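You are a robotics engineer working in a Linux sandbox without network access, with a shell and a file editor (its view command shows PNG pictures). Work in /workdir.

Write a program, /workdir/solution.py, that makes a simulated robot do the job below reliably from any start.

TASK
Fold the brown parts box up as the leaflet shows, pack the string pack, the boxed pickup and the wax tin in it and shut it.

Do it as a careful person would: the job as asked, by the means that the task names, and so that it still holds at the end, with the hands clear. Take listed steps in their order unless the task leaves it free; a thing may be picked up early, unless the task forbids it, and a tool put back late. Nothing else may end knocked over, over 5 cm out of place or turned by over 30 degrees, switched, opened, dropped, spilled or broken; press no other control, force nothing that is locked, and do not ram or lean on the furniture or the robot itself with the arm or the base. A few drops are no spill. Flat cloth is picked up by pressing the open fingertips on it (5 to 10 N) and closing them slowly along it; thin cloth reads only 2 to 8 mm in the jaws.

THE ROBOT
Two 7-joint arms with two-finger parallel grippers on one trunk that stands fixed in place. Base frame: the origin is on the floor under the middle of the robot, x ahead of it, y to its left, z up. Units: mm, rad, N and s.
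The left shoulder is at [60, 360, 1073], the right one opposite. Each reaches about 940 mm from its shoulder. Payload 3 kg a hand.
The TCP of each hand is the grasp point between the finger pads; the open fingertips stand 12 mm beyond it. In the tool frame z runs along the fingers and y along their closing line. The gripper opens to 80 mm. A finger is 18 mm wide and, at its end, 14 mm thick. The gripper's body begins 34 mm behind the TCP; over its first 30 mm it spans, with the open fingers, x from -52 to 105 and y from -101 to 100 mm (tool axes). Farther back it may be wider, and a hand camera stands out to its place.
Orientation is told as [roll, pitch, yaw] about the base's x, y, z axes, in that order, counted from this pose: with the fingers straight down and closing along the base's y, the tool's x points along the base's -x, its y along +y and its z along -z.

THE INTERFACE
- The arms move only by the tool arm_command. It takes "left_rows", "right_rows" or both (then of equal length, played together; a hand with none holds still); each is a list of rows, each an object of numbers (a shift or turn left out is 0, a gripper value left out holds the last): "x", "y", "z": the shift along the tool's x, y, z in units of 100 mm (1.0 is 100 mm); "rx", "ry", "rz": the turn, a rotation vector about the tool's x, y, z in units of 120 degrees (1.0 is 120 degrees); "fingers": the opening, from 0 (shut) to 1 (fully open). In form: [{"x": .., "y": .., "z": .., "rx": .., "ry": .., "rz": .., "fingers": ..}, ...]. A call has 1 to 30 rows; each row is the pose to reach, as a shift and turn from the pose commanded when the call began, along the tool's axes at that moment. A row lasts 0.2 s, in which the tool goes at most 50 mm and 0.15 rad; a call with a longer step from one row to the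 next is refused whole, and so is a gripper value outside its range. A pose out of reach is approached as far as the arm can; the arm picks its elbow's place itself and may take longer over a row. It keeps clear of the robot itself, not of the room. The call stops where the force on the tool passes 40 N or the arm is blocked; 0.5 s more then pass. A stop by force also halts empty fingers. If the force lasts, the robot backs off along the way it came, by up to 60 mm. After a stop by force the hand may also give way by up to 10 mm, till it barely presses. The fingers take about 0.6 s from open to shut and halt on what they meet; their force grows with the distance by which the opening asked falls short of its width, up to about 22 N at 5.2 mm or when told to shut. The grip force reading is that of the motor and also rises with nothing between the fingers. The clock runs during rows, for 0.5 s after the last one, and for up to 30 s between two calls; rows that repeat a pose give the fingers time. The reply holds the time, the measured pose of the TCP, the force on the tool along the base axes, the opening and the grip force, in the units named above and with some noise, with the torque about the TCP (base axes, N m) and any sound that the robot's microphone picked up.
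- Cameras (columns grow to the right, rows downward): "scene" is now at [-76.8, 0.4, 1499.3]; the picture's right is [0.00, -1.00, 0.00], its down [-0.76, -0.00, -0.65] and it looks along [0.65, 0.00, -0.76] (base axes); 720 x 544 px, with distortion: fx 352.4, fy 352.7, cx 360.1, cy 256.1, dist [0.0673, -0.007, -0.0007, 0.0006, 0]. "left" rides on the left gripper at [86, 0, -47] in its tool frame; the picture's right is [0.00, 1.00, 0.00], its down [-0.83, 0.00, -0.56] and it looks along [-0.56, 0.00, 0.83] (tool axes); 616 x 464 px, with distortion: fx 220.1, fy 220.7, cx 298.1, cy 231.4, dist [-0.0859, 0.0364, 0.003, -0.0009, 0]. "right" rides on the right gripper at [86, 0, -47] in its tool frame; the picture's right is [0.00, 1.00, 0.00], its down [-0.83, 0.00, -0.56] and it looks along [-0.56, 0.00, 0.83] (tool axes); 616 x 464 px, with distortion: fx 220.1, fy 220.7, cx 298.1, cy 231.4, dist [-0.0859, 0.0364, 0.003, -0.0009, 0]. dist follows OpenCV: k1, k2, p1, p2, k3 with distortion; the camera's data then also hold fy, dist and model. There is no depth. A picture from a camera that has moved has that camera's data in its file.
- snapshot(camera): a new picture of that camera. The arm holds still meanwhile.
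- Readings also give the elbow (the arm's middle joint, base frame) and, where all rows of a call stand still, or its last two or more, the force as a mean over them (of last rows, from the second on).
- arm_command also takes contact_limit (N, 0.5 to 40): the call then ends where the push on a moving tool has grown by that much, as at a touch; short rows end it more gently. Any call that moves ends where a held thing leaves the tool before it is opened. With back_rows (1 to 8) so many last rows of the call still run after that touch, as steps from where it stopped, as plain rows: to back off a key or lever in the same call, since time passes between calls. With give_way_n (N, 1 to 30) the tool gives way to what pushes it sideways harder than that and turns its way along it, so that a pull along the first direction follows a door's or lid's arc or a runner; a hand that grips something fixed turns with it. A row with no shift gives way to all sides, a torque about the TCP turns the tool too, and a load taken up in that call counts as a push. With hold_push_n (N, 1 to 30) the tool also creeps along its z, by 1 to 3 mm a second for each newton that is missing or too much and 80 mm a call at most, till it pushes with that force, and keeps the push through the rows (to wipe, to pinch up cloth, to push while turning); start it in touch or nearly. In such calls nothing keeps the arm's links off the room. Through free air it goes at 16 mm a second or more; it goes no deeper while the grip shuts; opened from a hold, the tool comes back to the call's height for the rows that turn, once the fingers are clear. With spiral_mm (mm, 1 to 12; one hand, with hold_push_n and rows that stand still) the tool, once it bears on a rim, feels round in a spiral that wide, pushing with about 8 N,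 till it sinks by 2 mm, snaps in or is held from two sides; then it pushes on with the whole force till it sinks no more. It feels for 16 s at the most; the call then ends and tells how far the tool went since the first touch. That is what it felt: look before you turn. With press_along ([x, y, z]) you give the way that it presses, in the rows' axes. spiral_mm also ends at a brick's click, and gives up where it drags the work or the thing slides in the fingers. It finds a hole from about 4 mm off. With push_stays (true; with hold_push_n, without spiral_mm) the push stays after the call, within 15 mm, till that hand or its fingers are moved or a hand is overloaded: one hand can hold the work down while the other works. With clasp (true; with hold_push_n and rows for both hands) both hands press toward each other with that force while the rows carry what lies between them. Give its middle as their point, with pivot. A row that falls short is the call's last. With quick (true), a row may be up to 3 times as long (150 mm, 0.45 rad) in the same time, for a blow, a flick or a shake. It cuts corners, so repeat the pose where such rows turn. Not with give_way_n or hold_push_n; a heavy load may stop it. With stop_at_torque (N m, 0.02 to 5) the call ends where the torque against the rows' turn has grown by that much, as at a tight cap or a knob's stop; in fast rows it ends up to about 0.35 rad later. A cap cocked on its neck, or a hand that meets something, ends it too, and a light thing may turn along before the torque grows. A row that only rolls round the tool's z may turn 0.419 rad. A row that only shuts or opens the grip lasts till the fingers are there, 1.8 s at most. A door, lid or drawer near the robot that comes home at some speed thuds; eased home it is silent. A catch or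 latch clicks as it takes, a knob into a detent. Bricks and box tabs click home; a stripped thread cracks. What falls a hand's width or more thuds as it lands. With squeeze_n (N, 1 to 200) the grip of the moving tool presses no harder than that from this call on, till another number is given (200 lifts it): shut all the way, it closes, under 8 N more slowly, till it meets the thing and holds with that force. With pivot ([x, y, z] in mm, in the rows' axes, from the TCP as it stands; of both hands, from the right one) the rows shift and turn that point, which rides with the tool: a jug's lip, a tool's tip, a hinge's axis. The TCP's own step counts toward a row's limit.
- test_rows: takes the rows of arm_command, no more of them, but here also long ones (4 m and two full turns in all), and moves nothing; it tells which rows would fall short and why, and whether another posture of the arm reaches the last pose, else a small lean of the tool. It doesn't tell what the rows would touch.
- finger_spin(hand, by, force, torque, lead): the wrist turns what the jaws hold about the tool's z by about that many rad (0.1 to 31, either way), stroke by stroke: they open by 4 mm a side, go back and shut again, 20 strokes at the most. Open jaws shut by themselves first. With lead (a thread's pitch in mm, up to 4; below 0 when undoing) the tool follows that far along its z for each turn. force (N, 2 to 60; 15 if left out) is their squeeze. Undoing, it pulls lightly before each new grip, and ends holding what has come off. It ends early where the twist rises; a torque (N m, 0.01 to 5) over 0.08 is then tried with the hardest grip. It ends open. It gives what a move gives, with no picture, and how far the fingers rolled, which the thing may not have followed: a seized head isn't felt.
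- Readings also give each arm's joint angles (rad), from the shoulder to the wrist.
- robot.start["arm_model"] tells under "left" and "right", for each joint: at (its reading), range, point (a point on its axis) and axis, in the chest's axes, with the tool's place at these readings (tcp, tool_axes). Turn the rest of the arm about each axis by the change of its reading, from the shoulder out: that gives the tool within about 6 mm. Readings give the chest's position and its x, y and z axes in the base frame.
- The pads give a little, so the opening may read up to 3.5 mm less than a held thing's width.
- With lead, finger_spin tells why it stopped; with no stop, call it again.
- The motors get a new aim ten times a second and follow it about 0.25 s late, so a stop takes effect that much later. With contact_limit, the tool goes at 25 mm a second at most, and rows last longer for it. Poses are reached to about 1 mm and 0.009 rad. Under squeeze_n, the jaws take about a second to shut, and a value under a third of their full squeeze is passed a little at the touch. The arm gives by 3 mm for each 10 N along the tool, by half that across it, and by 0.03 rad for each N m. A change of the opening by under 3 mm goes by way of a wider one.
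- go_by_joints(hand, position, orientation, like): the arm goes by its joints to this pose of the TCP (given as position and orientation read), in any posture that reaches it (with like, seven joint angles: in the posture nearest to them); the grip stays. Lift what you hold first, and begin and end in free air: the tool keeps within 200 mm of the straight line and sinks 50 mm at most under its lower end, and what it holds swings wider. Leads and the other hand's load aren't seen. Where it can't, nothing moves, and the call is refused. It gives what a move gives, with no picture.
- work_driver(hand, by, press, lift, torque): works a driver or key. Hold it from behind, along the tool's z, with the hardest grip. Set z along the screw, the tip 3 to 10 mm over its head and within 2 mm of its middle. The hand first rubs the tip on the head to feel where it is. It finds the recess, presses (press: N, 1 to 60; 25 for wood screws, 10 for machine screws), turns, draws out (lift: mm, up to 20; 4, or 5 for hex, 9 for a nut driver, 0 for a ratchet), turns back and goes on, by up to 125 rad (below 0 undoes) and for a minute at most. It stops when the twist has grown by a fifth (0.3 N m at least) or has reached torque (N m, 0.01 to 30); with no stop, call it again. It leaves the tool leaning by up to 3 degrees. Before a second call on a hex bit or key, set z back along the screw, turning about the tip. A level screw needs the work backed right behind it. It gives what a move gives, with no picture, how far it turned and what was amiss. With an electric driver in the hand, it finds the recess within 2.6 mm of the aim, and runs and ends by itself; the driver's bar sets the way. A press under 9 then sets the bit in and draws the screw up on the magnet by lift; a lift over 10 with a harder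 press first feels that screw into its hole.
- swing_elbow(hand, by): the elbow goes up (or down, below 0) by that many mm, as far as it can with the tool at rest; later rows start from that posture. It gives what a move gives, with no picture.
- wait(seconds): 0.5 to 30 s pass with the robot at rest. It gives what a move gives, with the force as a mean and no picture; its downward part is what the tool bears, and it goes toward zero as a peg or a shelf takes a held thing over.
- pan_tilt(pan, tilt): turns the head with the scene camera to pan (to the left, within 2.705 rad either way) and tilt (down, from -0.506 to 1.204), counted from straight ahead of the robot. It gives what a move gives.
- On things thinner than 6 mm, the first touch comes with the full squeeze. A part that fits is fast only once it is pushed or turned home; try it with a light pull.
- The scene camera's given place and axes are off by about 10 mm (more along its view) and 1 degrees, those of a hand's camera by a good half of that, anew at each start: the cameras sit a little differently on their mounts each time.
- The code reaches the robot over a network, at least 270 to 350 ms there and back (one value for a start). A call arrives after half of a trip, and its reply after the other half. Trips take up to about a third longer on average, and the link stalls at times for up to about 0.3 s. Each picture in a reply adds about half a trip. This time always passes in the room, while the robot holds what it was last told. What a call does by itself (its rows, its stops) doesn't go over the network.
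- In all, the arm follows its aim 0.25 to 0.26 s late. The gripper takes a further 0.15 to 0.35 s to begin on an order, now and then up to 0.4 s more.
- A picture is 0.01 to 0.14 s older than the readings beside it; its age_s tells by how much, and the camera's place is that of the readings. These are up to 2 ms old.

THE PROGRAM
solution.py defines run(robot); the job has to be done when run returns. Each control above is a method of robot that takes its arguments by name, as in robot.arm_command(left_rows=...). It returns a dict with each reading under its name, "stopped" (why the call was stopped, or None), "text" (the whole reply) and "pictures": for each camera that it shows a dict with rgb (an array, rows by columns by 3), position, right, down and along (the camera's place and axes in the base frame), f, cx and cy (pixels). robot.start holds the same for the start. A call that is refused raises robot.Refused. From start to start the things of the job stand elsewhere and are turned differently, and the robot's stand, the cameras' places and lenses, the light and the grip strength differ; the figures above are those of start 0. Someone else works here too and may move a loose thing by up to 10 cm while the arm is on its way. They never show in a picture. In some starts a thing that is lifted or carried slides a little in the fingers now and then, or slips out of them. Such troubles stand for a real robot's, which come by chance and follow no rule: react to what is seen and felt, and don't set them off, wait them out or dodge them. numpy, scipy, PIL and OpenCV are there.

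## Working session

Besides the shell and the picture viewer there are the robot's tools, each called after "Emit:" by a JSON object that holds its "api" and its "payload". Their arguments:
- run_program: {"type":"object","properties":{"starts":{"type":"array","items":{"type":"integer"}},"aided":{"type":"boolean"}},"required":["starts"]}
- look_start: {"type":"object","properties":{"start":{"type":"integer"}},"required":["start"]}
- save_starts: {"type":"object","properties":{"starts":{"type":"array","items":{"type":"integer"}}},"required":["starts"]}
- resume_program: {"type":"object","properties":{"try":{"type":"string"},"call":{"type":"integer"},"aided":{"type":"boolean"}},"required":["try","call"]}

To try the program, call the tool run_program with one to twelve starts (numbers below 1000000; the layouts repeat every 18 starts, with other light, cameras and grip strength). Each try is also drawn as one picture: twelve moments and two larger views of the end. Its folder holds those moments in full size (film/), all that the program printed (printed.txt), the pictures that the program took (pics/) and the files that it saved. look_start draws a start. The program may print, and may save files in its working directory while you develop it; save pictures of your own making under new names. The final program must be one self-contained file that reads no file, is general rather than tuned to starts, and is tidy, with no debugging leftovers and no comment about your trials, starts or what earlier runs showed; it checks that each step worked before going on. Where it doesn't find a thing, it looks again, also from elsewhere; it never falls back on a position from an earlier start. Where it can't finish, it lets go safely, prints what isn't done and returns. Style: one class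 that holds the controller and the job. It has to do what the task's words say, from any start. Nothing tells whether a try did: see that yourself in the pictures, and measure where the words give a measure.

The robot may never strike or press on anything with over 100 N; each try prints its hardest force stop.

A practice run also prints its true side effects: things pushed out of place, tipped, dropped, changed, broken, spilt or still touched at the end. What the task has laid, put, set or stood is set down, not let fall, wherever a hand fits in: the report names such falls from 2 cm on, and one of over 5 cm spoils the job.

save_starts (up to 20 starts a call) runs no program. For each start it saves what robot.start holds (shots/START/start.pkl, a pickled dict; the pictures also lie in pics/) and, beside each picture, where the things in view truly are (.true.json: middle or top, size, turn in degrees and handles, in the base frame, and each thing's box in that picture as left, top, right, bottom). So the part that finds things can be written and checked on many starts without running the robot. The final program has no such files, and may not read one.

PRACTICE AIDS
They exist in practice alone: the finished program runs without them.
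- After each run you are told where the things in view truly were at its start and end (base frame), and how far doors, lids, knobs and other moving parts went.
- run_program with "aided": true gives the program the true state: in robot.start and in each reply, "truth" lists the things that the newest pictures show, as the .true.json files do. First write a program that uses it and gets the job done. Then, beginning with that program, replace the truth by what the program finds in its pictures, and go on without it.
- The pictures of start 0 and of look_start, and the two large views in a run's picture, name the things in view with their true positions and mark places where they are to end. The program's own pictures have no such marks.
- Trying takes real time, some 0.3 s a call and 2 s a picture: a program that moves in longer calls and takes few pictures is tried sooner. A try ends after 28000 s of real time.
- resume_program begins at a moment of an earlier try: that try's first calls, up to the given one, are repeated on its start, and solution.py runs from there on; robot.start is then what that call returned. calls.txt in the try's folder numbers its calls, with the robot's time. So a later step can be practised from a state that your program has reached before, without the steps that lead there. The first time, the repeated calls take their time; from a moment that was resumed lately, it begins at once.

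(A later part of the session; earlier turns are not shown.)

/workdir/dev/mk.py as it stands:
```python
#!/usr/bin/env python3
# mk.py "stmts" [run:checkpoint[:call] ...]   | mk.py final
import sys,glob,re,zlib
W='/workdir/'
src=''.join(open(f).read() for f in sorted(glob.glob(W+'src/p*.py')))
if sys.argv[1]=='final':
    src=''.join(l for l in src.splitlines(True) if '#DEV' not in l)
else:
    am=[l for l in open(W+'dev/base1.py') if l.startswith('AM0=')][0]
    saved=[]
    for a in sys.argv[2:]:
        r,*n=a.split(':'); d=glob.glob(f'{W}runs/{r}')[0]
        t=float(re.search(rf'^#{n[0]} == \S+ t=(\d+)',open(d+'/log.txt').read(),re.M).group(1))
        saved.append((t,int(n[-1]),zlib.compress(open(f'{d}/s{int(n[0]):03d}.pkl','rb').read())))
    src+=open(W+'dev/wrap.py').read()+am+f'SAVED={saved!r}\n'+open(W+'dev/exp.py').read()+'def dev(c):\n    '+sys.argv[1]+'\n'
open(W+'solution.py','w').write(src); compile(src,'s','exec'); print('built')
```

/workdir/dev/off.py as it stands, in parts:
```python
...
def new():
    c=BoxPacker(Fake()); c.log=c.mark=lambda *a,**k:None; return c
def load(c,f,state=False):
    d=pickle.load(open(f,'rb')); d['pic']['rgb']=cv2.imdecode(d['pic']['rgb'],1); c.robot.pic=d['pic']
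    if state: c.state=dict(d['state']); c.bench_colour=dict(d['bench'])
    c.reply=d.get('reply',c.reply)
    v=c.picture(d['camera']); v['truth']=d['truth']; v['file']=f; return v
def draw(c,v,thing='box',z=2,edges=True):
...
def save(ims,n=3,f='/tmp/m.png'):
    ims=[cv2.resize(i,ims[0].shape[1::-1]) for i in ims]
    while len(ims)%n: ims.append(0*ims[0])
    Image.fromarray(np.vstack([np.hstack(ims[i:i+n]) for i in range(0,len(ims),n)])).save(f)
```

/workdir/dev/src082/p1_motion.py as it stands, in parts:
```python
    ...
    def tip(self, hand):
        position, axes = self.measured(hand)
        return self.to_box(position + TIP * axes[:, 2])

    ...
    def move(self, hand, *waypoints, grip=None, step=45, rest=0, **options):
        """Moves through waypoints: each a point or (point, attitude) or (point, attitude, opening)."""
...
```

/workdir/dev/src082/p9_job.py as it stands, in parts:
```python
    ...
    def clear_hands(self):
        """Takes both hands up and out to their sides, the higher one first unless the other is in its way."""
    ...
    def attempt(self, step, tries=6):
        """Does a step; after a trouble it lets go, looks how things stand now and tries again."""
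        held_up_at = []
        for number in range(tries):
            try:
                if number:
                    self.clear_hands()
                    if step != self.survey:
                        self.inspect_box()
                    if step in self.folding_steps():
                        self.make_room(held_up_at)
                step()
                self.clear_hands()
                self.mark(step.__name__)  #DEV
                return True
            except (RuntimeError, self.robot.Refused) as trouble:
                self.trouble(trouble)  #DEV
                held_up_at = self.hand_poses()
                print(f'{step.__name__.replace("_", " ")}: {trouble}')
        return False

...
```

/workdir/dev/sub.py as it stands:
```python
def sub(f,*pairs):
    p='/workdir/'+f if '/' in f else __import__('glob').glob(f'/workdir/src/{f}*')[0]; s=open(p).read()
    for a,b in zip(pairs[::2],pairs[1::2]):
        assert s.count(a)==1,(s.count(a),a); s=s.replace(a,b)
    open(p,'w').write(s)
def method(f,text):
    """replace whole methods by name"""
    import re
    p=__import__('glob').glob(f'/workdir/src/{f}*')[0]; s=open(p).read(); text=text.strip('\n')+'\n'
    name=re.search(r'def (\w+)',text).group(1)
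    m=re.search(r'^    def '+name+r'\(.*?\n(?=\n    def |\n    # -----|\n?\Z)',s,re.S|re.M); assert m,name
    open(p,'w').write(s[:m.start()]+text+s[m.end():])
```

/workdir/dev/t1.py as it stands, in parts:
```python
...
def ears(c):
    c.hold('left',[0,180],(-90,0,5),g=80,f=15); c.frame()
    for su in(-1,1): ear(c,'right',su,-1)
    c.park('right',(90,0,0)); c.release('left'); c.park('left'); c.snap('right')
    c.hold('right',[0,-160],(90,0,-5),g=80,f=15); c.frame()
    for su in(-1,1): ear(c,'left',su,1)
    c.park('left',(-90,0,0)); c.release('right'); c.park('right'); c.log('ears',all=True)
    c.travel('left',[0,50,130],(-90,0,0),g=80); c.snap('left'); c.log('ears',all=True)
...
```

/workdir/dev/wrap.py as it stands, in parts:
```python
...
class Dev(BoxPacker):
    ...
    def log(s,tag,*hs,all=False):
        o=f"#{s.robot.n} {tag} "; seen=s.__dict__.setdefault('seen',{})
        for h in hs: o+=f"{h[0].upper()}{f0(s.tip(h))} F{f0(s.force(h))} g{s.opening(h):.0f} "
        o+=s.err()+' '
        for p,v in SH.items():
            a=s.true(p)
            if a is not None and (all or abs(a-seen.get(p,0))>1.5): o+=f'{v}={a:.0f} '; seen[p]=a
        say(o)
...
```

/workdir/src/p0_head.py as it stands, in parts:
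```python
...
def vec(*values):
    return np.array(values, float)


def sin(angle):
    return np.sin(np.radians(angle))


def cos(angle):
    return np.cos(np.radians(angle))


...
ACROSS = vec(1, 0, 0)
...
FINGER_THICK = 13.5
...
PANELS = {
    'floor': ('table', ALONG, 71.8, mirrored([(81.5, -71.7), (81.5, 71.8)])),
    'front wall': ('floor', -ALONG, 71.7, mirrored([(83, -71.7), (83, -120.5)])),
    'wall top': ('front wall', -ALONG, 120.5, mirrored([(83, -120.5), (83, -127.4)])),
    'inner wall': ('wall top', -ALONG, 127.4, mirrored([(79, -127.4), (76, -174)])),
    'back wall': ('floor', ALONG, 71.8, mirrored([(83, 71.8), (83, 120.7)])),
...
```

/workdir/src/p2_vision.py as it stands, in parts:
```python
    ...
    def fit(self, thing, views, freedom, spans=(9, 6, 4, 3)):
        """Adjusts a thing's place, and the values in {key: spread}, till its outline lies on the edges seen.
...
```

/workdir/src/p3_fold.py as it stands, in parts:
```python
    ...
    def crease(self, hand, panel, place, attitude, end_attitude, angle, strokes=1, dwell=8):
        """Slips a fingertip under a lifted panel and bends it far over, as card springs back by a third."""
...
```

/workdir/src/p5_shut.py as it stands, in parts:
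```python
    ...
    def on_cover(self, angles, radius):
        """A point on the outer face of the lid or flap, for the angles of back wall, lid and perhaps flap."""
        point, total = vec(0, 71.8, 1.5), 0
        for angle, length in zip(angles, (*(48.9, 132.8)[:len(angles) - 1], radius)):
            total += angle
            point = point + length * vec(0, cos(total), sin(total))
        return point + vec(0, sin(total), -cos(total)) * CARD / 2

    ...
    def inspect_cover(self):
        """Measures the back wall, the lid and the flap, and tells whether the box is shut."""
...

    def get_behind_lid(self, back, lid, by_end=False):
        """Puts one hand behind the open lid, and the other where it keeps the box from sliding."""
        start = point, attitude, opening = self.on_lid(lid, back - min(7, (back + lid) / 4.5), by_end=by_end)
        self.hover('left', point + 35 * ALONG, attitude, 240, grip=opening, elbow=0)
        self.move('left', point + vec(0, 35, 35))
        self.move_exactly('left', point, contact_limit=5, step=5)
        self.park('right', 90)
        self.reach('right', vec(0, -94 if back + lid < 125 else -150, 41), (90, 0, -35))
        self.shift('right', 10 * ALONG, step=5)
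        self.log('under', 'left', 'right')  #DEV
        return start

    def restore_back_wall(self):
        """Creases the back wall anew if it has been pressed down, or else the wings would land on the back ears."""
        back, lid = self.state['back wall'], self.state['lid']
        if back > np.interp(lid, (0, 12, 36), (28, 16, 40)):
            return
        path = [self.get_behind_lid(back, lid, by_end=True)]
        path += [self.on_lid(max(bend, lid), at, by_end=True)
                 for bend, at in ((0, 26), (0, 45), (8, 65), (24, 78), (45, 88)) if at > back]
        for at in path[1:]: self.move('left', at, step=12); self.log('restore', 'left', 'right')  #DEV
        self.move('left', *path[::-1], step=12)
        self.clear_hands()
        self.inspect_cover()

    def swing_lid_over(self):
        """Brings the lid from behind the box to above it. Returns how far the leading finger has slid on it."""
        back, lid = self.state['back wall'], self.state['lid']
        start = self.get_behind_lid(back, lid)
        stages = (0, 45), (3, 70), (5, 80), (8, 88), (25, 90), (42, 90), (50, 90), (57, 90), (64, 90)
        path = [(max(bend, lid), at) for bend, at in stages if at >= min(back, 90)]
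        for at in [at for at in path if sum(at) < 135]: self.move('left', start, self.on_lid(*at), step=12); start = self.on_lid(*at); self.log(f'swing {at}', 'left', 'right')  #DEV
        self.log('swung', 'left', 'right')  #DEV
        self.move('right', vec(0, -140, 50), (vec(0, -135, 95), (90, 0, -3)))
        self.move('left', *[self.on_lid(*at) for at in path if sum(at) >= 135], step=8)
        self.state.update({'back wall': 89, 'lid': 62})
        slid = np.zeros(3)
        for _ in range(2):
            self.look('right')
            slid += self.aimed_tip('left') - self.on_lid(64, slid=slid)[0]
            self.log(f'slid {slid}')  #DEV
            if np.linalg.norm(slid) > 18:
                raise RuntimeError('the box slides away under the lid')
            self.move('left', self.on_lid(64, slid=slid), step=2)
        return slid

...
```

```bash
cd /workdir; cp dev/final_082.py solution.py; d=$(ls -d runs/087*); sed -n '/== pack_wax_tin/,$p' $d/log.txt | cut -c1-200
```

```text
#604 == pack_wax_tin t=1264 real=102 J=0.08r7 l5:0.2/0.71 r5:-0.7/0.29 box[1.3 0.2]y0.1 Ns=89 NFe=90 F=89 T=90 I=89 Lid=-3 Nw=92 Fw=92 Fl=50 
#609 look l q=0.99 B:12/15 Lid:1/-3 Fl:45/0 box[0.8 -0.2]y0.3 
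#622 under L[-0 272 26] F[0 -0 -0] g0 R[0 -84 41] F[-0 -1 0] g0 box[0.8 -0.2]y0.3 
#623 restore L[-1 252 76] F[-0 1 1] g0 R[0 -84 41] F[0 0 -0] g0 box[0.8 -1.2]y0.3 Lid=-1 
#624 restore L[2 203 113] F[2 7 5] g0 R[1 -87 42] F[1 -7 2] g0 box[2.1 -8.2]y-0.3 Lid=32 Fl=80 
#625 restore L[-0 136 141] F[-0 2 2] g0 R[0 -85 41] F[0 -2 1] g0 box[0.9 -5.2]y-0.3 B=9 Lid=72 Fl=53 
#626 restore L[-0 68 150] F[1 1 1] g0 R[0 -84 41] F[-0 0 -1] g0 box[0.9 -3.2]y-0.3 B=37 Fl=52 
   !#627 stopped in row 7 (left hand): the force on the tool passed its limit at 42 N (the readings are from after the stop); the commanded pose is now the measured one
TROUBLE RuntimeError('stopped in row 7 (left hand): the force on the tool passed its limit at 42 N (the readings are from after  ['shut:1719', 'restore_back_wall:1657', 'move:308', 'play:276']
#627 at L[6 26 152] F[1 -1 -0] g14 R[1 -92 40] F[-0 -1 -1] g0 box[3.0 -7.1]y-1.4 Ns=89 Fs=89 NFe=90 F=89 T=88 I=91 B=59 Lid=62 Nw=94 Fw=93 Fl=51 
#637 look l q=0.48 rocked:1/0 B:39/22 Lid:18/35 Fl:54/51 Nw:92/92 Fw:106/92 box[1.6 0.3]y-0.8 NBe=93 FBe=92 B=22 Lid=35 Nw=92 
#645 look l q=0.90 B:30/22 Lid:29/35 Fl:50/51 box[1.3 -0.4]y-0.4 
#656 under L[-0 199 101] F[-0 -0 0] g0 R[-0 -84 41] F[-0 -1 -0] g0 box[1.3 -0.4]y-0.4 
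#657 restore L[0 147 132] F[0 0 -0] g0 R[-0 -84 41] F[-0 0 0] g0 box[1.3 -0.4]y-0.4 B=35 Lid=42 
#658 restore L[1 94 150] F[0 -1 -0] g0 R[-0 -84 41] F[0 0 -0] g0 box[1.3 -0.4]y-0.4 B=49 Lid=50 
#659 restore L[1 57 152] F[0 1 0] g0 R[-0 -84 41] F[-1 1 0] g0 box[1.3 -0.4]y-0.4 B=57 Lid=56 
   !#660 stopped in row 6 (left hand): the force on the tool passed its limit at 43 N (the readings are from after the stop); the commanded pose is now the measured one
TROUBLE RuntimeError('stopped in row 6 (left hand): the force on the tool passed its limit at 43 N (the readings are from after  ['shut:1719', 'restore_back_wall:1657', 'move:308', 'play:276']
#660 at L[5 5 154] F[-0 3 3] g0 R[0 -91 41] F[0 -1 -0] g0 box[5.7 -8.1]y-2.7t3 Ns=89 Fs=89 NFe=90 F=90 T=88 I=92 B=65 Lid=60 Nw=91 Fw=91 Fl=51 
#670 look l q=0.91 rocked:0/0 B:27/22 Lid:29/35 Fl:56/51 Nw:92/91 Fw:96/91 box[0.6 -0.1]y0.0 B=22 Lid=35 
#678 look l q=0.96 B:21/22 Lid:37/35 Fl:49/51 box[0.3 -0.1]y0.1 
#689 under L[-0 202 95] F[0 -0 0] g0 R[-0 -83 41] F[-1 1 0] g0 box[0.3 -0.1]y0.1 
#690 restore L[-0 175 114] F[-0 1 -0] g0 R[-0 -84 41] F[1 -0 1] g0 box[0.3 -0.1]y0.1 B=27 
#691 restore L[-1 130 138] F[1 1 0] g0 R[-0 -84 41] F[0 1 -0] g0 box[0.3 -0.1]y0.1 B=40 Lid=44 
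#692 restore L[-1 77 149] F[1 1 0] g0 R[-0 -84 41] F[-0 1 -0] g0 box[0.3 -0.1]y0.1 B=53 Lid=53 
#693 restore L[-1 38 150] F[-1 1 -0] g0 R[-0 -84 41] F[1 0 0] g0 box[0.3 -0.1]y0.1 B=61 Lid=59 
   !#694 stopped in row 4 (left hand): the force on the tool passed its limit at 46 N (the readings are from after the stop); the commanded pose is now the measured one
TROUBLE RuntimeError('stopped in row 4 (left hand): the force on the tool passed its limit at 46 N (the readings are from after  ['shut:1719', 'restore_back_wall:1657', 'move:308', 'play:276']
#694 at L[4 7 153] F[-1 4 2] g13 R[0 -91 41] F[1 -4 1] g0 box[5.0 -7.7]y-2.2t4 Ns=89 Fs=89 NFe=91 F=90 T=87 I=92 B=64 Lid=61 Nw=90 Fw=90 Fl=51 
#705 look l q=0.98 rocked:0/0 B:20/22 Lid:37/35 Fl:51/51 Nw:92/89 Fw:90/90 box[0.7 -0.3]y0.4 B=22 Lid=35 
#713 look l q=0.99 B:19/22 Lid:39/35 Fl:49/51 box[0.5 -0.8]y0.5 
#724 under L[0 204 92] F[-0 -0 0] g0 R[-1 -84 40] F[-1 -0 0] g0 box[0.5 -0.8]y0.5 
#725 restore L[-0 174 116] F[0 -0 -0] g0 R[-1 -84 40] F[-0 -1 -0] g0 box[0.5 -0.8]y0.5 B=28 
#726 restore L[-1 128 138] F[-0 0 -0] g0 R[-1 -84 40] F[-1 0 0] g0 box[0.5 -0.8]y0.5 B=40 Lid=44 
#727 restore L[1 75 149] F[-0 0 -1] g0 R[-0 -84 40] F[1 0 0] g0 box[0.5 -0.8]y0.5 B=53 Lid=54 
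#728 restore L[-1 36 150] F[-0 0 -0] g0 R[-1 -84 40] F[-1 -0 0] g0 box[0.5 -0.8]y0.5 B=61 Lid=60 
   !#729 stopped in row 4 (left hand): the force on the tool passed its limit at 44 N (the readings are from after the stop); the commanded pose is now the measured one
TROUBLE RuntimeError('stopped in row 4 (left hand): the force on the tool passed its limit at 44 N (the readings are from after  ['shut:1719', 'restore_back_wall:1657', 'move:308', 'play:276']
#729 at L[6 7 153] F[1 4 3] g0 R[1 -91 40] F[-1 -6 1] g0 box[4.7 -10.3]y-2.4t2 Ns=89 Fs=89 NFe=90 F=90 T=87 I=92 B=64 Lid=61 Nw=88 Fw=89 Fl=51 
#740 look l q=0.98 rocked:0/0 B:20/22 Lid:38/35 Fl:50/51 Nw:92/88 Fw:90/89 box[0.5 -0.4]y0.2 B=22 Lid=35 
#748 look l q=0.99 B:19/22 Lid:39/35 Fl:49/51 box[0.4 -0.7]y0.2 
#758 under L[1 203 92] F[1 0 -1] g0 R[-1 -83 41] F[-0 0 0] g0 box[0.4 -0.7]y0.2 
#759 restore L[-0 173 114] F[0 -0 -0] g0 R[-1 -83 41] F[-0 -0 0] g0 box[0.4 -0.7]y0.2 B=27 Lid=37 
#760 restore L[1 128 137] F[1 0 0] g0 R[-1 -83 41] F[1 1 1] g0 box[0.4 -0.7]y0.2 B=41 Lid=44 
#761 restore L[0 73 146] F[0 0 -0] g0 R[-1 -83 41] F[-1 0 0] g0 box[0.4 -0.7]y0.2 B=54 Lid=54 
#762 restore L[0 34 148] F[-1 1 0] g0 R[-1 -83 41] F[0 0 0] g0 box[0.4 -0.7]y0.2 B=62 Lid=60 
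   !#763 stopped in row 4 (left hand): the force on the tool passed its limit at 46 N (the readings are from after the stop); the commanded pose is now the measured one
TROUBLE RuntimeError('stopped in row 4 (left hand): the force on the tool passed its limit at 46 N (the readings are from after  ['shut:1719', 'restore_back_wall:1657', 'move:308', 'play:276']
#763 at L[7 8 152] F[1 2 2] g2 R[-1 -92 40] F[0 -4 -1] g0 box[5.0 -10.1]y-2.7t2 Ns=89 Fs=89 NFe=90 F=90 T=86 I=93 B=64 Lid=61 Nw=87 Fw=88 Fl=51 
#774 look l q=0.99 rocked:0/0 B:20/22 Lid:38/35 Fl:49/51 Nw:92/87 Fw:88/88 box[0.5 -1.0]y0.3 B=22 Lid=35 
#782 look l q=0.99 B:19/22 Lid:39/35 Fl:49/51 box[0.4 -1.0]y0.3 
#792 under L[-1 204 92] F[-1 0 -1] g0 R[-1 -84 40] F[-0 0 -1] g0 box[0.4 -1.0]y0.3 
#793 restore L[0 175 114] F[0 0 -0] g0 R[-0 -84 40] F[0 -1 -0] g0 box[0.4 -1.0]y0.3 B=27 
#794 restore L[-0 129 139] F[1 2 -0] g0 R[-1 -85 40] F[-0 0 -1] g0 box[0.4 -1.0]y0.3 B=40 Lid=44 
#795 restore L[0 74 149] F[0 0 0] g0 R[-0 -84 40] F[-0 -0 -0] g0 box[0.4 -1.0]y0.3 B=54 Lid=53 
#796 restore L[0 34 149] F[0 1 -1] g0 R[-1 -85 40] F[0 -1 0] g0 box[0.4 -1.0]y0.3 B=62 Lid=60 
   !#797 stopped in row 4 (left hand): the force on the tool passed its limit at 41 N (the readings are from after the stop); the commanded pose is now the measured one
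TROUBLE RuntimeError('stopped in row 4 (left hand): the force on the tool passed its limit at 41 N (the readings are from after  ['shut:1719', 'restore_back_wall:1657', 'move:308', 'play:276']
#797 at L[3 5 154] F[-0 3 3] g0 R[-0 -91 40] F[-0 -3 1] g0 box[4.0 -8.4]y-2.0t3 Ns=89 Fs=89 NFe=90 F=90 T=85 I=94 B=65 Lid=60 Nw=87 Fw=88 Fl=51 
```

```bash
cd /workdir; cat > /tmp/e.py <<'E'
from sub import *
method('p5','''
    def on_lid(self, lid, back=90, slid=(0, 0), radius=None):
        """The waypoint at which one finger leads the lid while the other comes to lie behind the back wall.

        With a radius, the fingers stay shut and lead the lid that far from its crease.
        """
        total, opening = back + lid, 0
        if radius is None and lid < 30:
            radius = np.interp(total, (30, 45, 73, 96, 132), (142, 120, 110, 92, 69))
            opening = np.interp(total, (73, 96), (0, 76))
        elif radius is None:
            radius, opening = np.interp(total, (96, 132), (57, 69)) - 0.9 * slid[1], 76
        lean = np.interp(total, (5, 25, 132, 154, 166, 182), (26, 52, 52, 31, 24, 5)) + min(1.1 * slid[1], 13)
        leading = opening / 2 + FINGER_THICK * np.clip((180 - total - lean) / 20, 0, 1)
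        point = self.on_cover((back, lid), radius) + vec(0, cos(lean), -sin(lean)) * leading
        return point + slid[0] * ACROSS, vec(0, 4, lean), opening
''')
method('p5','''
    def restore_back_wall(self):
        """Creases the back wall anew if it has been pressed down, or else the wings would land on the back ears."""
        for _ in range(3):
            back, lid = self.state['back wall'], self.state['lid']
            if back > np.interp(lid, (0, 12, 18, 36), (28, 16, 28, 40)):
                return
            radius = 120 if back + lid > 36 else 142  # a low lid is lifted by its flap
            stages = [(max(bend, lid), at) for bend, at in ((0, 26), (10, 42), (34, 60), (44, 82)) if at > back]
            path = [self.on_lid(*at, radius=radius) for at in stages]
            self.get_behind_lid(back, lid, radius)
            for at in path: self.move('left', at, step=5, contact_limit=8); self.log('restore', 'left', 'right')  #DEV
            self.move('left', *path[-2:-4:-1], step=12)
            self.clear_hands()
            self.inspect_cover()
''')
sub('p5','def get_behind_lid(self, back, lid, by_end=False):','def get_behind_lid(self, back, lid, radius=None):','by_end=by_end','radius=radius',
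"self.move('left', start, self.on_lid(*at), step=12); start","self.move('left', start, self.on_lid(*at), step=5, contact_limit=12); start")
E
dev/py /tmp/e.py; sed -i 's/for number in range(tries):/for number in range(tries):/' src/p9_job.py; dev/mk.py "c.shift('left',-12*UP,step=4); c.log('low','left',all=True); c.clear_hands(); c.inspect_box(); go(c,'pack_boxed_pickup','pack_wax_tin'); c.attempt(c.shut,2)" "083_start5011:536:527"
```

```text
built
```

Emit:
{"api": "resume_program", "payload": {"try": "082_start5011", "call": 527, "aided": true}}

```text
start 5011: the program ran to its end; ended at 1478 s after 186 calls; force stops 0; side effects: none; picture: runs/088_start5011/film.png
truly, at the start (base frame, mm): brown parts box middle [432.0, 134.0, 741.0], turned 16.0 degrees; string pack middle [568.0, -157.0, 748.0], turned -14.0 degrees; brown parts box inside top [432.0, 136.0, 743.0], turned 16.0 degrees; boxed pickup middle [619.0, 281.0, 750.0], turned 109.0 degrees; wax tin middle [601.0, -40.0, 749.0], turned -105.0 degrees; brown parts box inner wall middle [474.0, -11.0, 741.0], turned to 0.0 degrees (shut 90.0, open 0.0); brown parts box wall top middle [466.0, 15.0, 741.0], turned to -0.0 degrees (shut 90.0, open 0.0); brown parts box right back ear middle [508.0, 255.0, 741.0], turned to 0.0 degrees (shut 90.0, open 0.0); brown parts box right front ear middle [561.0, 70.0, 741.0], turned to -0.0 degrees (shut 90.0, open 0.0); brown parts box right lid wing middle [472.0, 344.0, 741.0], turned to 0.0 degrees (shut 90.0, open 0.0); brown parts box front wall middle [459.0, 42.0, 741.0], turned to -0.0 degrees (shut 90.0, open 0.0); brown parts box right side middle [534.0, 163.0, 741.0], turned to -0.0 degrees (shut 90.0, open 0.0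); brown parts box back wall middle [406.0, 227.0, 741.0], turned to -0.0 degrees (shut 90.0, open 0.0); brown parts box lid middle [381.0, 314.0, 741.0], turned to 0.0 degrees (shut 90.0, open 0.0); brown parts box left front ear middle [357.0, 12.0, 741.0], turned to -0.0 degrees (shut 90.0, open 0.0); brown parts box lid flap middle [357.0, 398.0, 741.0], turned to 0.0 degrees (shut 90.0, open 0.0)
truly, at the end (base frame, mm): brown parts box wall top middle [411.0, -101.0, 791.0], turned to 89.9 degrees (shut 90.0, open 0.0); brown parts box front wall middle [411.0, -104.0, 766.0], turned to 89.4 degrees (shut 90.0, open 0.0); brown parts box inner wall middle [411.0, -97.0, 766.0], turned to 89.3 degrees (shut 90.0, open 0.0); pin block middle [718.0, 565.0, 749.0], turned -90.0 degrees; brown parts box back wall middle [417.0, 40.0, 766.0], turned to 87.5 degrees (shut 90.0, open 0.0); brown parts box lid middle [414.0, -25.0, 790.0], turned to 93.1 degrees (shut 90.0, open 0.0); brown parts box right side middle [496.0, -36.0, 766.0], turned to 89.3 degrees (shut 90.0, open 0.0); brown parts box left lid wing middle [338.0, -25.0, 771.0], turned to 92.0 degrees (shut 90.0, open 0.0); brown parts box left side middle [332.0, -29.0, 766.0], turned to 89.3 degrees (shut 90.0, open 0.0)
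truly, parts that move: brown parts box inner wall turns from 90 (shut) to 0 (open) degrees: 0 at the start, 0 to 89.3 on the way, 89.3 at the end; brown parts box wall top turns from 90 (shut) to 0 (open) degrees: -0 at the start, -0 to 90.3 on the way, 89.9 at the end; brown parts box right back ear turns from 90 (shut) to 0 (open) degrees: 0 at the start, 0 to 90.1 on the way, 89.4 at the end; brown parts box right front ear turns from 90 (shut) to 0 (open) degrees: -0 at the start, -0 to 89.6 on the way, 89.6 at the end; brown parts box right lid wing turns from 90 (shut) to 0 (open) degrees: 0 at the start, 0 to 91.6 on the way, 91.2 at the end; brown parts box front wall turns from 90 (shut) to 0 (open) degrees: -0 at the start, -0 to 90.1 on the way, 89.4 at the end; brown parts box right side turns from 90 (shut) to 0 (open) degrees: -0 at the start, -0 to 89.3 on the way, 89.3 at the end; brown parts box back wall turns from 90 (shut) to 0 (open) degrees: -0 at the start, -0 to 90.5 on the way, 87.5 at the end
```

```bash
cd /workdir; cp dev/final_082.py solution.py; d=$(ls -d runs/088*); sed -n '/== pack_wax_tin/,$p' $d/log.txt | cut -c1-200
```

```text
#604 == pack_wax_tin t=1264 real=96 J=0.09r7 l5:0.2/0.70 r5:-0.7/0.29 box[0.9 0.3]y0.1 Ns=89 NFe=90 F=89 T=90 I=89 Lid=-3 Nw=92 Fw=92 Fl=50 
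#609 look l q=0.99 B:12/15 Lid:1/-3 Fl:45/0 box[0.4 0.0]y0.3 
#622 under L[-0 272 27] F[-0 -0 -0] g0 R[0 -85 40] F[-0 -0 0] g0 box[0.4 0.0]y0.3 
#623 restore L[-0 252 76] F[-0 1 -0] g0 R[0 -85 40] F[1 -0 -0] g0 box[0.5 -1.0]y0.3 Lid=-1 
#624 restore L[0 207 135] F[-1 1 0] g0 R[0 -85 41] F[1 -0 0] g0 box[0.6 -4.0]y0.3 Lid=2 Fl=53 
#625 restore L[0 180 147] F[-1 2 3] g0 R[0 -86 41] F[0 -3 0] g0 box[0.7 -6.0]y0.3 Lid=7 Fl=74 
#626 restore L[1 179 147] F[1 1 2] g0 R[-0 -87 41] F[-0 -2 0] g0 box[0.7 -6.0]y0.3 Fl=71 
#638 look l q=1.00 B:21/25 Lid:23/17 Fl:49/51 box[0.6 -0.5]y0.4 B=25 Lid=17 Fl=51 
#649 under L[0 226 72] F[0 1 -0] g0 R[-0 -83 41] F[-0 0 1] g0 box[0.6 -0.5]y0.4 
#650 restore L[0 205 101] F[0 0 0] g0 R[-0 -84 41] F[0 0 -0] g0 box[0.6 -0.5]y0.4 B=30 
#651 restore L[-0 170 131] F[0 -1 -0] g0 R[-0 -84 41] F[0 1 0] g0 box[0.6 -0.5]y0.4 B=42 Lid=21 
#652 restore L[0 98 154] F[-0 0 1] g0 R[-0 -84 41] F[0 0 1] g0 box[0.6 -0.5]y0.4 B=64 Lid=28 
#653 restore L[0 11 147] F[-0 1 0] g0 R[-0 -84 41] F[0 -0 0] g0 box[0.6 -0.5]y0.4 B=89 Lid=34 
#665 look l q=0.99 B:35/37 Lid:20/17 Fl:51/51 box[0.5 0.6]y0.3 B=37 Lid=17 
#676 under L[0 204 101] F[0 -1 1] g0 R[-1 -85 42] F[0 -1 -0] g0 box[0.5 0.6]y0.3 
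#677 swing (np.float64(20.096134059004818), 45) L[1 163 127] F[-0 1 -0] g0 R[-1 -85 42] F[1 -0 -0] g0 box[0.5 0.6]y0.3 B=46 
#678 swing (np.float64(20.096134059004818), 70) L[0 116 111] F[-2 0 -1] g57 R[-1 -85 42] F[-0 -1 0] g0 box[0.5 0.6]y0.3 B=66 Lid=26 
#679 swing (np.float64(20.096134059004818), 80) L[-0 98 97] F[-1 1 -0] g76 R[-1 -85 42] F[1 -1 0] g0 box[0.5 0.6]y0.3 B=74 Lid=29 
#680 swing (np.float64(20.096134059004818), 88) L[0 81 90] F[-1 -0 0] g76 R[-1 -85 42] F[0 0 -0] g0 box[0.5 0.6]y0.3 B=81 Lid=31 
#681 swing (25, 90) L[1 69 86] F[-0 -0 1] g76 R[-1 -85 42] F[1 0 -0] g0 box[0.5 0.6]y0.3 B=86 
#682 swing (42, 90) L[-0 50 73] F[-0 0 1] g76 R[-1 -85 42] F[1 -0 -0] g0 box[0.6 -1.4]y0.3 B=90 Lid=40 
#682 swung L[-0 50 73] F[-0 0 1] g76 R[-1 -85 42] F[1 -0 -0] g0 box[0.6 -1.4]y0.3 
#685 look r q=0.71  box[-0.3 -0.3]y0.9 Lid=61 
#685 slid [-0.5  4.2  0. ] box[-0.3 -0.3]y0.9 
#687 look r q=0.72  box[-0.3 0.5]y1.2 Lid=63 
#687 slid [-0.8  4.9 -0. ] box[-0.3 0.5]y1.2 
#690 ready L[-1 45 58] F[-0 1 1] g76 R[1 -118 85] F[-0 1 0] g0 box[-0.3 0.5]y1.2 
#691 tucked L[-1 46 59] F[0 2 2] g76 R[-0 -68 60] F[1 -2 0] g0 box[0.7 0.5]y1.2 Fl=99 
#692 past L[-0 44 56] F[-0 3 6] g76 R[-1 -69 59] F[-1 -2 -2] g0 box[0.7 0.5]y1.2 Lid=66 Fl=102 
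#693 on face L[-0 44 55] F[-0 2 4] g76 R[0 -66 69] F[0 -3 -0] g0 box[0.7 0.5]y1.2 
#694 both L[-1 44 50] F[-1 1 2] g76 R[1 -67 56] F[0 -2 -0] g0 box[0.7 0.5]y1.2 B=87 Lid=78 Fl=98 
#695 entered L[-0 43 50] F[-1 3 5] g76 R[1 -67 56] F[-1 -3 -0] g0 box[0.7 0.5]y1.2 Fl=100 
#696 eased L[-1 43 49] F[0 0 3] g76 R[1 -74 56] F[0 0 1] g0 box[0.7 0.5]y1.2 Lid=80 Fl=94 
#697 left it L[-1 44 49] F[0 0 2] g76 R[0 -144 66] F[-0 -0 0] g0 box[0.7 0.5]y1.2 
#699 pressed L[-1 42 47] F[0 -0 -0] g76 box[0.7 -0.5]y1.2 NBe=89 Lid=93 
#708 look l q=0.97 B:87/88 Lid:92/93 Fl:90/86 box[0.6 0.2]y0.3 Fl=86 
#713 == shut t=1478 real=254 J=0.2r4 l5:1.7/0.31 r5:1.7/-0.04 box[0.6 0.2]y0.3 Ns=89 Fs=89 NBe=89 FBe=89 F=89 T=90 I=89 B=88 Lid=93 Fw=91 Fl=86 
```

```bash
cd /workdir; cat > /tmp/e.py <<'E'
from sub import *
import re
method('p5','''
    def restore_back_wall(self):
        """Creases the back wall anew if it has been pressed down, or else the wings would land on the back ears."""
        for _ in range(3):
            back, lid = self.state['back wall'], self.state['lid']
            if back > np.interp(lid, (0, 12, 18, 36), (28, 16, 28, 40)):
                return
            radius = 118 if back + lid > 35 else 141  # a low lid is lifted by its flap
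            self.get_behind_lid(back, lid, radius)
            arc = [self.on_lid(lid, at, radius=radius) for at in np.linspace(back + 8, 110 - 0.5 * lid, 8)]
            self.move('left', *arc, step=5, contact_limit=10)
            self.log('restored', 'left', 'right')  #DEV
            self.move('left', *[at for at in arc[:0:-1] if at[0][1] > self.tip('left')[1]], arc[0], step=12)
            self.clear_hands()
            self.inspect_cover()
''')
p='/workdir/src/p5_shut.py'; s=open(p).read()
s,n=re.subn(r"        for at in \[at for at in path if sum\(at\) < 135\].*\n","""        if self.move('left', start, *[self.on_lid(*at) for at in path if sum(at) < 135], step=5, contact_limit=15):
            raise RuntimeError('the lid is held up')
""",s); assert n==1
open(p,'w').write(s)
E
dev/py /tmp/e.py; dev/mk.py "c.shift('left',-12*UP,step=4); c.log('low','left',all=True); c.clear_hands(); c.inspect_box(); go(c,'pack_boxed_pickup','pack_wax_tin'); c.attempt(c.shut,3)" "083_start5011:536:527"
```

```text
built
```

Emit:
{"api": "resume_program", "payload": {"try": "082_start5011", "call": 527, "aided": true}}

```text
start 5011: the program ran to its end; ended at 1426 s after 155 calls; force stops 0; side effects: none; picture: runs/089_start5011/film.png
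truly, at the start (base frame, mm): brown parts box middle [432.0, 134.0, 741.0], turned 16.0 degrees; string pack middle [568.0, -157.0, 748.0], turned -14.0 degrees; brown parts box inside top [432.0, 136.0, 743.0], turned 16.0 degrees; boxed pickup middle [619.0, 281.0, 750.0], turned 109.0 degrees; wax tin middle [601.0, -40.0, 749.0], turned -105.0 degrees; brown parts box inner wall middle [474.0, -11.0, 741.0], turned to 0.0 degrees (shut 90.0, open 0.0); brown parts box wall top middle [466.0, 15.0, 741.0], turned to -0.0 degrees (shut 90.0, open 0.0); brown parts box right back ear middle [508.0, 255.0, 741.0], turned to 0.0 degrees (shut 90.0, open 0.0); brown parts box right front ear middle [561.0, 70.0, 741.0], turned to -0.0 degrees (shut 90.0, open 0.0); brown parts box right lid wing middle [472.0, 344.0, 741.0], turned to 0.0 degrees (shut 90.0, open 0.0); brown parts box front wall middle [459.0, 42.0, 741.0], turned to -0.0 degrees (shut 90.0, open 0.0); brown parts box right side middle [534.0, 163.0, 741.0], turned to -0.0 degrees (shut 90.0, open 0.0); brown parts box back wall middle [406.0, 227.0, 741.0], turned to -0.0 degrees (shut 90.0, open 0.0); brown parts box lid middle [381.0, 314.0, 741.0], turned to 0.0 degrees (shut 90.0, open 0.0); brown parts box left front ear middle [357.0, 12.0, 741.0], turned to -0.0 degrees (shut 90.0, open 0.0); brown parts box lid flap middle [357.0, 398.0, 741.0], turned to 0.0 degrees (shut 90.0, open 0.0)
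truly, at the end (base frame, mm): brown parts box inside top [413.0, -29.0, 743.0], turned -2.0 degrees; brown parts box wall top middle [410.0, -99.0, 791.0], turned to 89.9 degrees (shut 90.0, open 0.0); brown parts box front wall middle [410.0, -103.0, 766.0], turned to 89.4 degrees (shut 90.0, open 0.0); brown parts box inner wall middle [410.0, -96.0, 766.0], turned to 89.3 degrees (shut 90.0, open 0.0); pin block middle [718.0, 565.0, 749.0], turned -90.0 degrees; brown parts box back wall middle [416.0, 42.0, 766.0], turned to 87.5 degrees (shut 90.0, open 0.0); brown parts box lid middle [413.0, -24.0, 789.0], turned to 93.6 degrees (shut 90.0, open 0.0); brown parts box right side middle [495.0, -34.0, 766.0], turned to 89.4 degrees (shut 90.0, open 0.0); brown parts box left side middle [331.0, -28.0, 766.0], turned to 89.4 degrees (shut 90.0, open 0.0); brown parts box left lid wing middle [337.0, -23.0, 771.0], turned to 91.8 degrees (shut 90.0, open 0.0)
truly, parts that move: brown parts box inner wall turns from 90 (shut) to 0 (open) degrees: 0 at the start, 0 to 89.3 on the way, 89.3 at the end; brown parts box wall top turns from 90 (shut) to 0 (open) degrees: -0 at the start, -0 to 90.3 on the way, 89.9 at the end; brown parts box right back ear turns from 90 (shut) to 0 (open) degrees: 0 at the start, 0 to 90.2 on the way, 89.5 at the end; brown parts box right front ear turns from 90 (shut) to 0 (open) degrees: -0 at the start, -0 to 89.6 on the way, 89.6 at the end; brown parts box right lid wing turns from 90 (shut) to 0 (open) degrees: 0 at the start, 0 to 91.6 on the way, 91.1 at the end; brown parts box front wall turns from 90 (shut) to 0 (open) degrees: -0 at the start, -0 to 89.4 on the way, 89.4 at the end; brown parts box right side turns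 from 90 (shut) to 0 (open) degrees: -0 at the start, -0 to 89.4 on the way, 89.4 at the end; brown parts box back wall turns from 90 (shut) to 0 (open) degrees: -0 at the start, -0 to 90.5 on the way, 87.5 at the end
```

```bash
cd /workdir; cp dev/final_082.py solution.py; d=$(ls -d runs/089*); sed -n '/== pack_wax_tin/,$p' $d/log.txt | cut -c1-160
```

```text
#605 == pack_wax_tin t=1264 real=94 J=0.09r7 l5:0.2/0.70 r5:-0.7/0.29 box[0.9 0.1]y0.1 Ns=89 NFe=90 F=89 T=90 I=89 Lid=-3 Nw=92 Fw=92 Fl=50 
#610 look l q=0.99 B:12/15 Lid:2/-3 Fl:45/0 box[0.3 0.2]y0.3 
#623 under L[0 270 25] F[-0 -0 1] g0 R[-0 -84 41] F[1 -1 -0] g0 box[0.3 0.2]y0.3 
#626 restored L[-0 13 171] F[0 1 -0] g0 R[-0 -84 41] F[-0 -1 0] g0 box[0.4 -2.8]y0.8 B=90 Lid=25 Fl=51 
#638 look l q=0.99 B:31/36 Lid:15/8 Fl:50/51 box[0.7 -0.0]y0.2 B=36 Lid=8 
#649 under L[1 226 91] F[0 0 -0] g0 R[-0 -83 42] F[-0 1 -0] g0 box[0.7 -0.0]y0.2 
#651 swung L[-1 51 72] F[1 1 1] g76 R[-0 -84 42] F[0 0 1] g0 box[0.7 -1.0]y0.2 B=90 Lid=41 
#654 look r q=0.68  box[0.2 -0.1]y0.8 Lid=61 
#654 slid [0.9 7.  0. ] box[0.2 -0.1]y0.8 
#656 look r q=0.71  box[0.5 0.7]y0.6 Lid=63 
#656 slid [ 1.3  7.8 -0. ] box[0.5 0.7]y0.6 
#659 ready L[1 46 55] F[0 0 2] g76 R[0 -117 84] F[-0 -1 -0] g0 box[0.6 -0.3]y0.6 
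#660 tucked L[1 46 55] F[-1 1 2] g76 R[1 -66 61] F[0 -3 -0] g0 box[0.5 0.7]y0.6 Fl=102 
#661 past L[1 45 52] F[1 2 2] g76 R[1 -67 61] F[-0 -3 -1] g0 box[0.6 -0.3]y0.6 Lid=69 Fl=105 
#662 on face L[1 45 52] F[1 3 2] g75 R[1 -66 70] F[0 -2 -0] g0 box[0.5 0.7]y0.6 B=87 Lid=73 Fl=99 
#663 both L[1 44 48] F[1 2 0] g76 R[1 -66 56] F[-0 -3 -0] g0 box[0.5 0.7]y0.6 NBe=89 Lid=80 Fl=96 
#664 entered L[1 44 47] F[1 0 2] g76 R[0 -65 56] F[-1 -2 -0] g0 box[0.5 1.7]y0.0 Lid=82 Fl=94 
#665 eased L[1 44 46] F[0 1 -1] g76 R[1 -73 56] F[-0 -0 -1] g0 box[0.4 2.7]y0.0 Fl=92 
#666 left it L[1 44 46] F[0 1 -0] g76 R[0 -143 67] F[-0 -0 -1] g0 box[0.5 1.7]y0.0 
#668 pressed L[1 41 45] F[-0 0 1] g76 box[0.5 1.7]y0.0 Lid=93 
#677 look l q=0.97 B:87/88 Lid:90/94 Fl:90/86 box[1.0 0.8]y0.2 Fl=86 
#682 == shut t=1426 real=225 J=0.28r4 l5:1.7/0.30 r5:1.7/-0.01 box[1.0 0.8]y0.2 Ns=89 Fs=89 NBe=90 FBe=90 F=89 T=90 I=89 B=88 Lid=94 Fw=91 Fl=86 
```

```bash
cd /workdir; cat > /tmp/a.py <<'E'
from off import *
ims=[]
for f in ('runs/089_start5011/v656.pkl','runs/079_start3011/v604.pkl'):
    c=new(); v=load(c,W+f,True); print({k:round(x) for k,x in c.state.items() if isinstance(k,str)})
    print(c.fit('box',[v],{p:2 for p in PANELS if c.state[p]>5}))
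    ims.append(draw(c,v,z=1.3)); 
save(ims,2)
E
dev/py /tmp/a.py; dev/mk.py "c.inspect_box(); go(c,'pack_boxed_pickup')" "083_start5011:536:511"
```

```text
{'table': 740, 'rocked': 1, 'edge bias': 0, 'floor': 0, 'front wall': 91, 'wall top': 89, 'inner wall': 92, 'back wall': 89, 'lid': 63, 'flap': 50, 'near side': 91, 'near front ear': 90, 'near back ear': 92, 'near wing': 93, 'near tab': 0, 'far side': 91, 'far front ear': 90, 'far back ear': 93, 'far wing': 90, 'far tab': 0}
0.7149122807017544
{'table': 740, 'rocked': 0, 'edge bias': 0, 'floor': 0, 'front wall': 90, 'wall top': 89, 'inner wall': 92, 'back wall': 90, 'lid': 62, 'flap': 50, 'near side': 91, 'near front ear': 90, 'near back ear': 92, 'near wing': 93, 'near tab': 0, 'far side': 90, 'far front ear': 90, 'far back ear': 92, 'far wing': 93, 'far tab': 0}
0.9737827715355806
built
```

View /tmp/m.png

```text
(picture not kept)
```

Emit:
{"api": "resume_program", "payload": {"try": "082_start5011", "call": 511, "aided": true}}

```text
start 5011: the program ran to its end; ended at 1425 s after 175 calls; force stops 0; side effects: none; picture: runs/090_start5011/film.png
truly, at the start (base frame, mm): brown parts box middle [432.0, 134.0, 741.0], turned 16.0 degrees; string pack middle [568.0, -157.0, 748.0], turned -14.0 degrees; brown parts box inside top [432.0, 136.0, 743.0], turned 16.0 degrees; boxed pickup middle [619.0, 281.0, 750.0], turned 109.0 degrees; wax tin middle [601.0, -40.0, 749.0], turned -105.0 degrees; brown parts box inner wall middle [474.0, -11.0, 741.0], turned to 0.0 degrees (shut 90.0, open 0.0); brown parts box wall top middle [466.0, 15.0, 741.0], turned to -0.0 degrees (shut 90.0, open 0.0); brown parts box right back ear middle [508.0, 255.0, 741.0], turned to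 0.0 degrees (shut 90.0, open 0.0); brown parts box right front ear middle [561.0, 70.0, 741.0], turned to -0.0 degrees (shut 90.0, open 0.0); brown parts box right lid wing middle [472.0, 344.0, 741.0], turned to 0.0 degrees (shut 90.0, open 0.0); brown parts box front wall middle [459.0, 42.0, 741.0], turned to -0.0 degrees (shut 90.0, open 0.0); brown parts box right side middle [534.0, 163.0, 741.0], turned to -0.0 degrees (shut 90.0, open 0.0); brown parts box back wall middle [406.0, 227.0, 741.0], turned to -0.0 degrees (shut 90.0, open 0.0); brown parts box lid middle [381.0, 314.0, 741.0], turned to 0.0 degrees (shut 90.0, open 0.0); brown parts box left front ear middle [357.0, 12.0, 741.0], turned to -0.0 degrees (shut 90.0, open 0.0); brown parts box lid flap middle [357.0, 398.0, 741.0], turned to 0.0 degrees (shut 90.0, open 0.0)
truly, at the end (base frame, mm): brown parts box back wall middle [432.0, 97.0, 766.0], turned to 87.4 degrees (shut 90.0, open 0.0); pin block middle [718.0, 565.0, 749.0], turned -90.0 degrees; brown parts box wall top middle [439.0, -44.0, 791.0], turned to 90.1 degrees (shut 90.0, open 0.0); brown parts box front wall middle [439.0, -47.0, 766.0], turned to 89.4 degrees (shut 90.0, open 0.0); brown parts box lid middle [435.0, 31.0, 790.0], turned to 92.7 degrees (shut 90.0, open 0.0); brown parts box inner wall middle [439.0, -40.0, 766.0], turned to 89.1 degrees (shut 90.0, open 0.0); brown parts box right side middle [517.0, 28.0, 766.0], turned to 89.3 degrees (shut 90.0, open 0.0); brown parts box left lid wing middle [359.0, 25.0, 772.0], turned to 91.9 degrees (shut 90.0, open 0.0); brown parts box left side middle [354.0, 20.0, 766.0], turned to 89.3 degrees (shut 90.0, open 0.0)
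truly, parts that move: brown parts box inner wall turns from 90 (shut) to 0 (open) degrees: 0 at the start, 0 to 122.5 on the way, 89.1 at the end; brown parts box wall top turns from 90 (shut) to 0 (open) degrees: -0 at the start, -0.2 to 91.5 on the way, 90.1 at the end; brown parts box right back ear turns from 90 (shut) to 0 (open) degrees: 0 at the start, -10.8 to 167.7 on the way, 89.4 at the end; brown parts box right front ear turns from 90 (shut) to 0 (open) degrees: -0 at the start, -10.8 to 142.1 on the way, 89.6 at the end; brown parts box right lid wing turns from 90 (shut) to 0 (open) degrees: 0 at the start, 0 to 165.6 on the way, 91.2 at the end; brown parts box front wall turns from 90 (shut) to 0 (open) degrees: -0 at the start, -0.2 to 93 on the way, 89.4 at the end; brown parts box right side turns from 90 (shut) to 0 (open) degrees: -0 at the start, -0 to 139.9 on the way, 89.3 at the end; brown parts box back wall turns from 90 (shut) to 0 (open) degrees: -0 at the start, -0.7 to 90.5 on the way, 87.4 at the end
```

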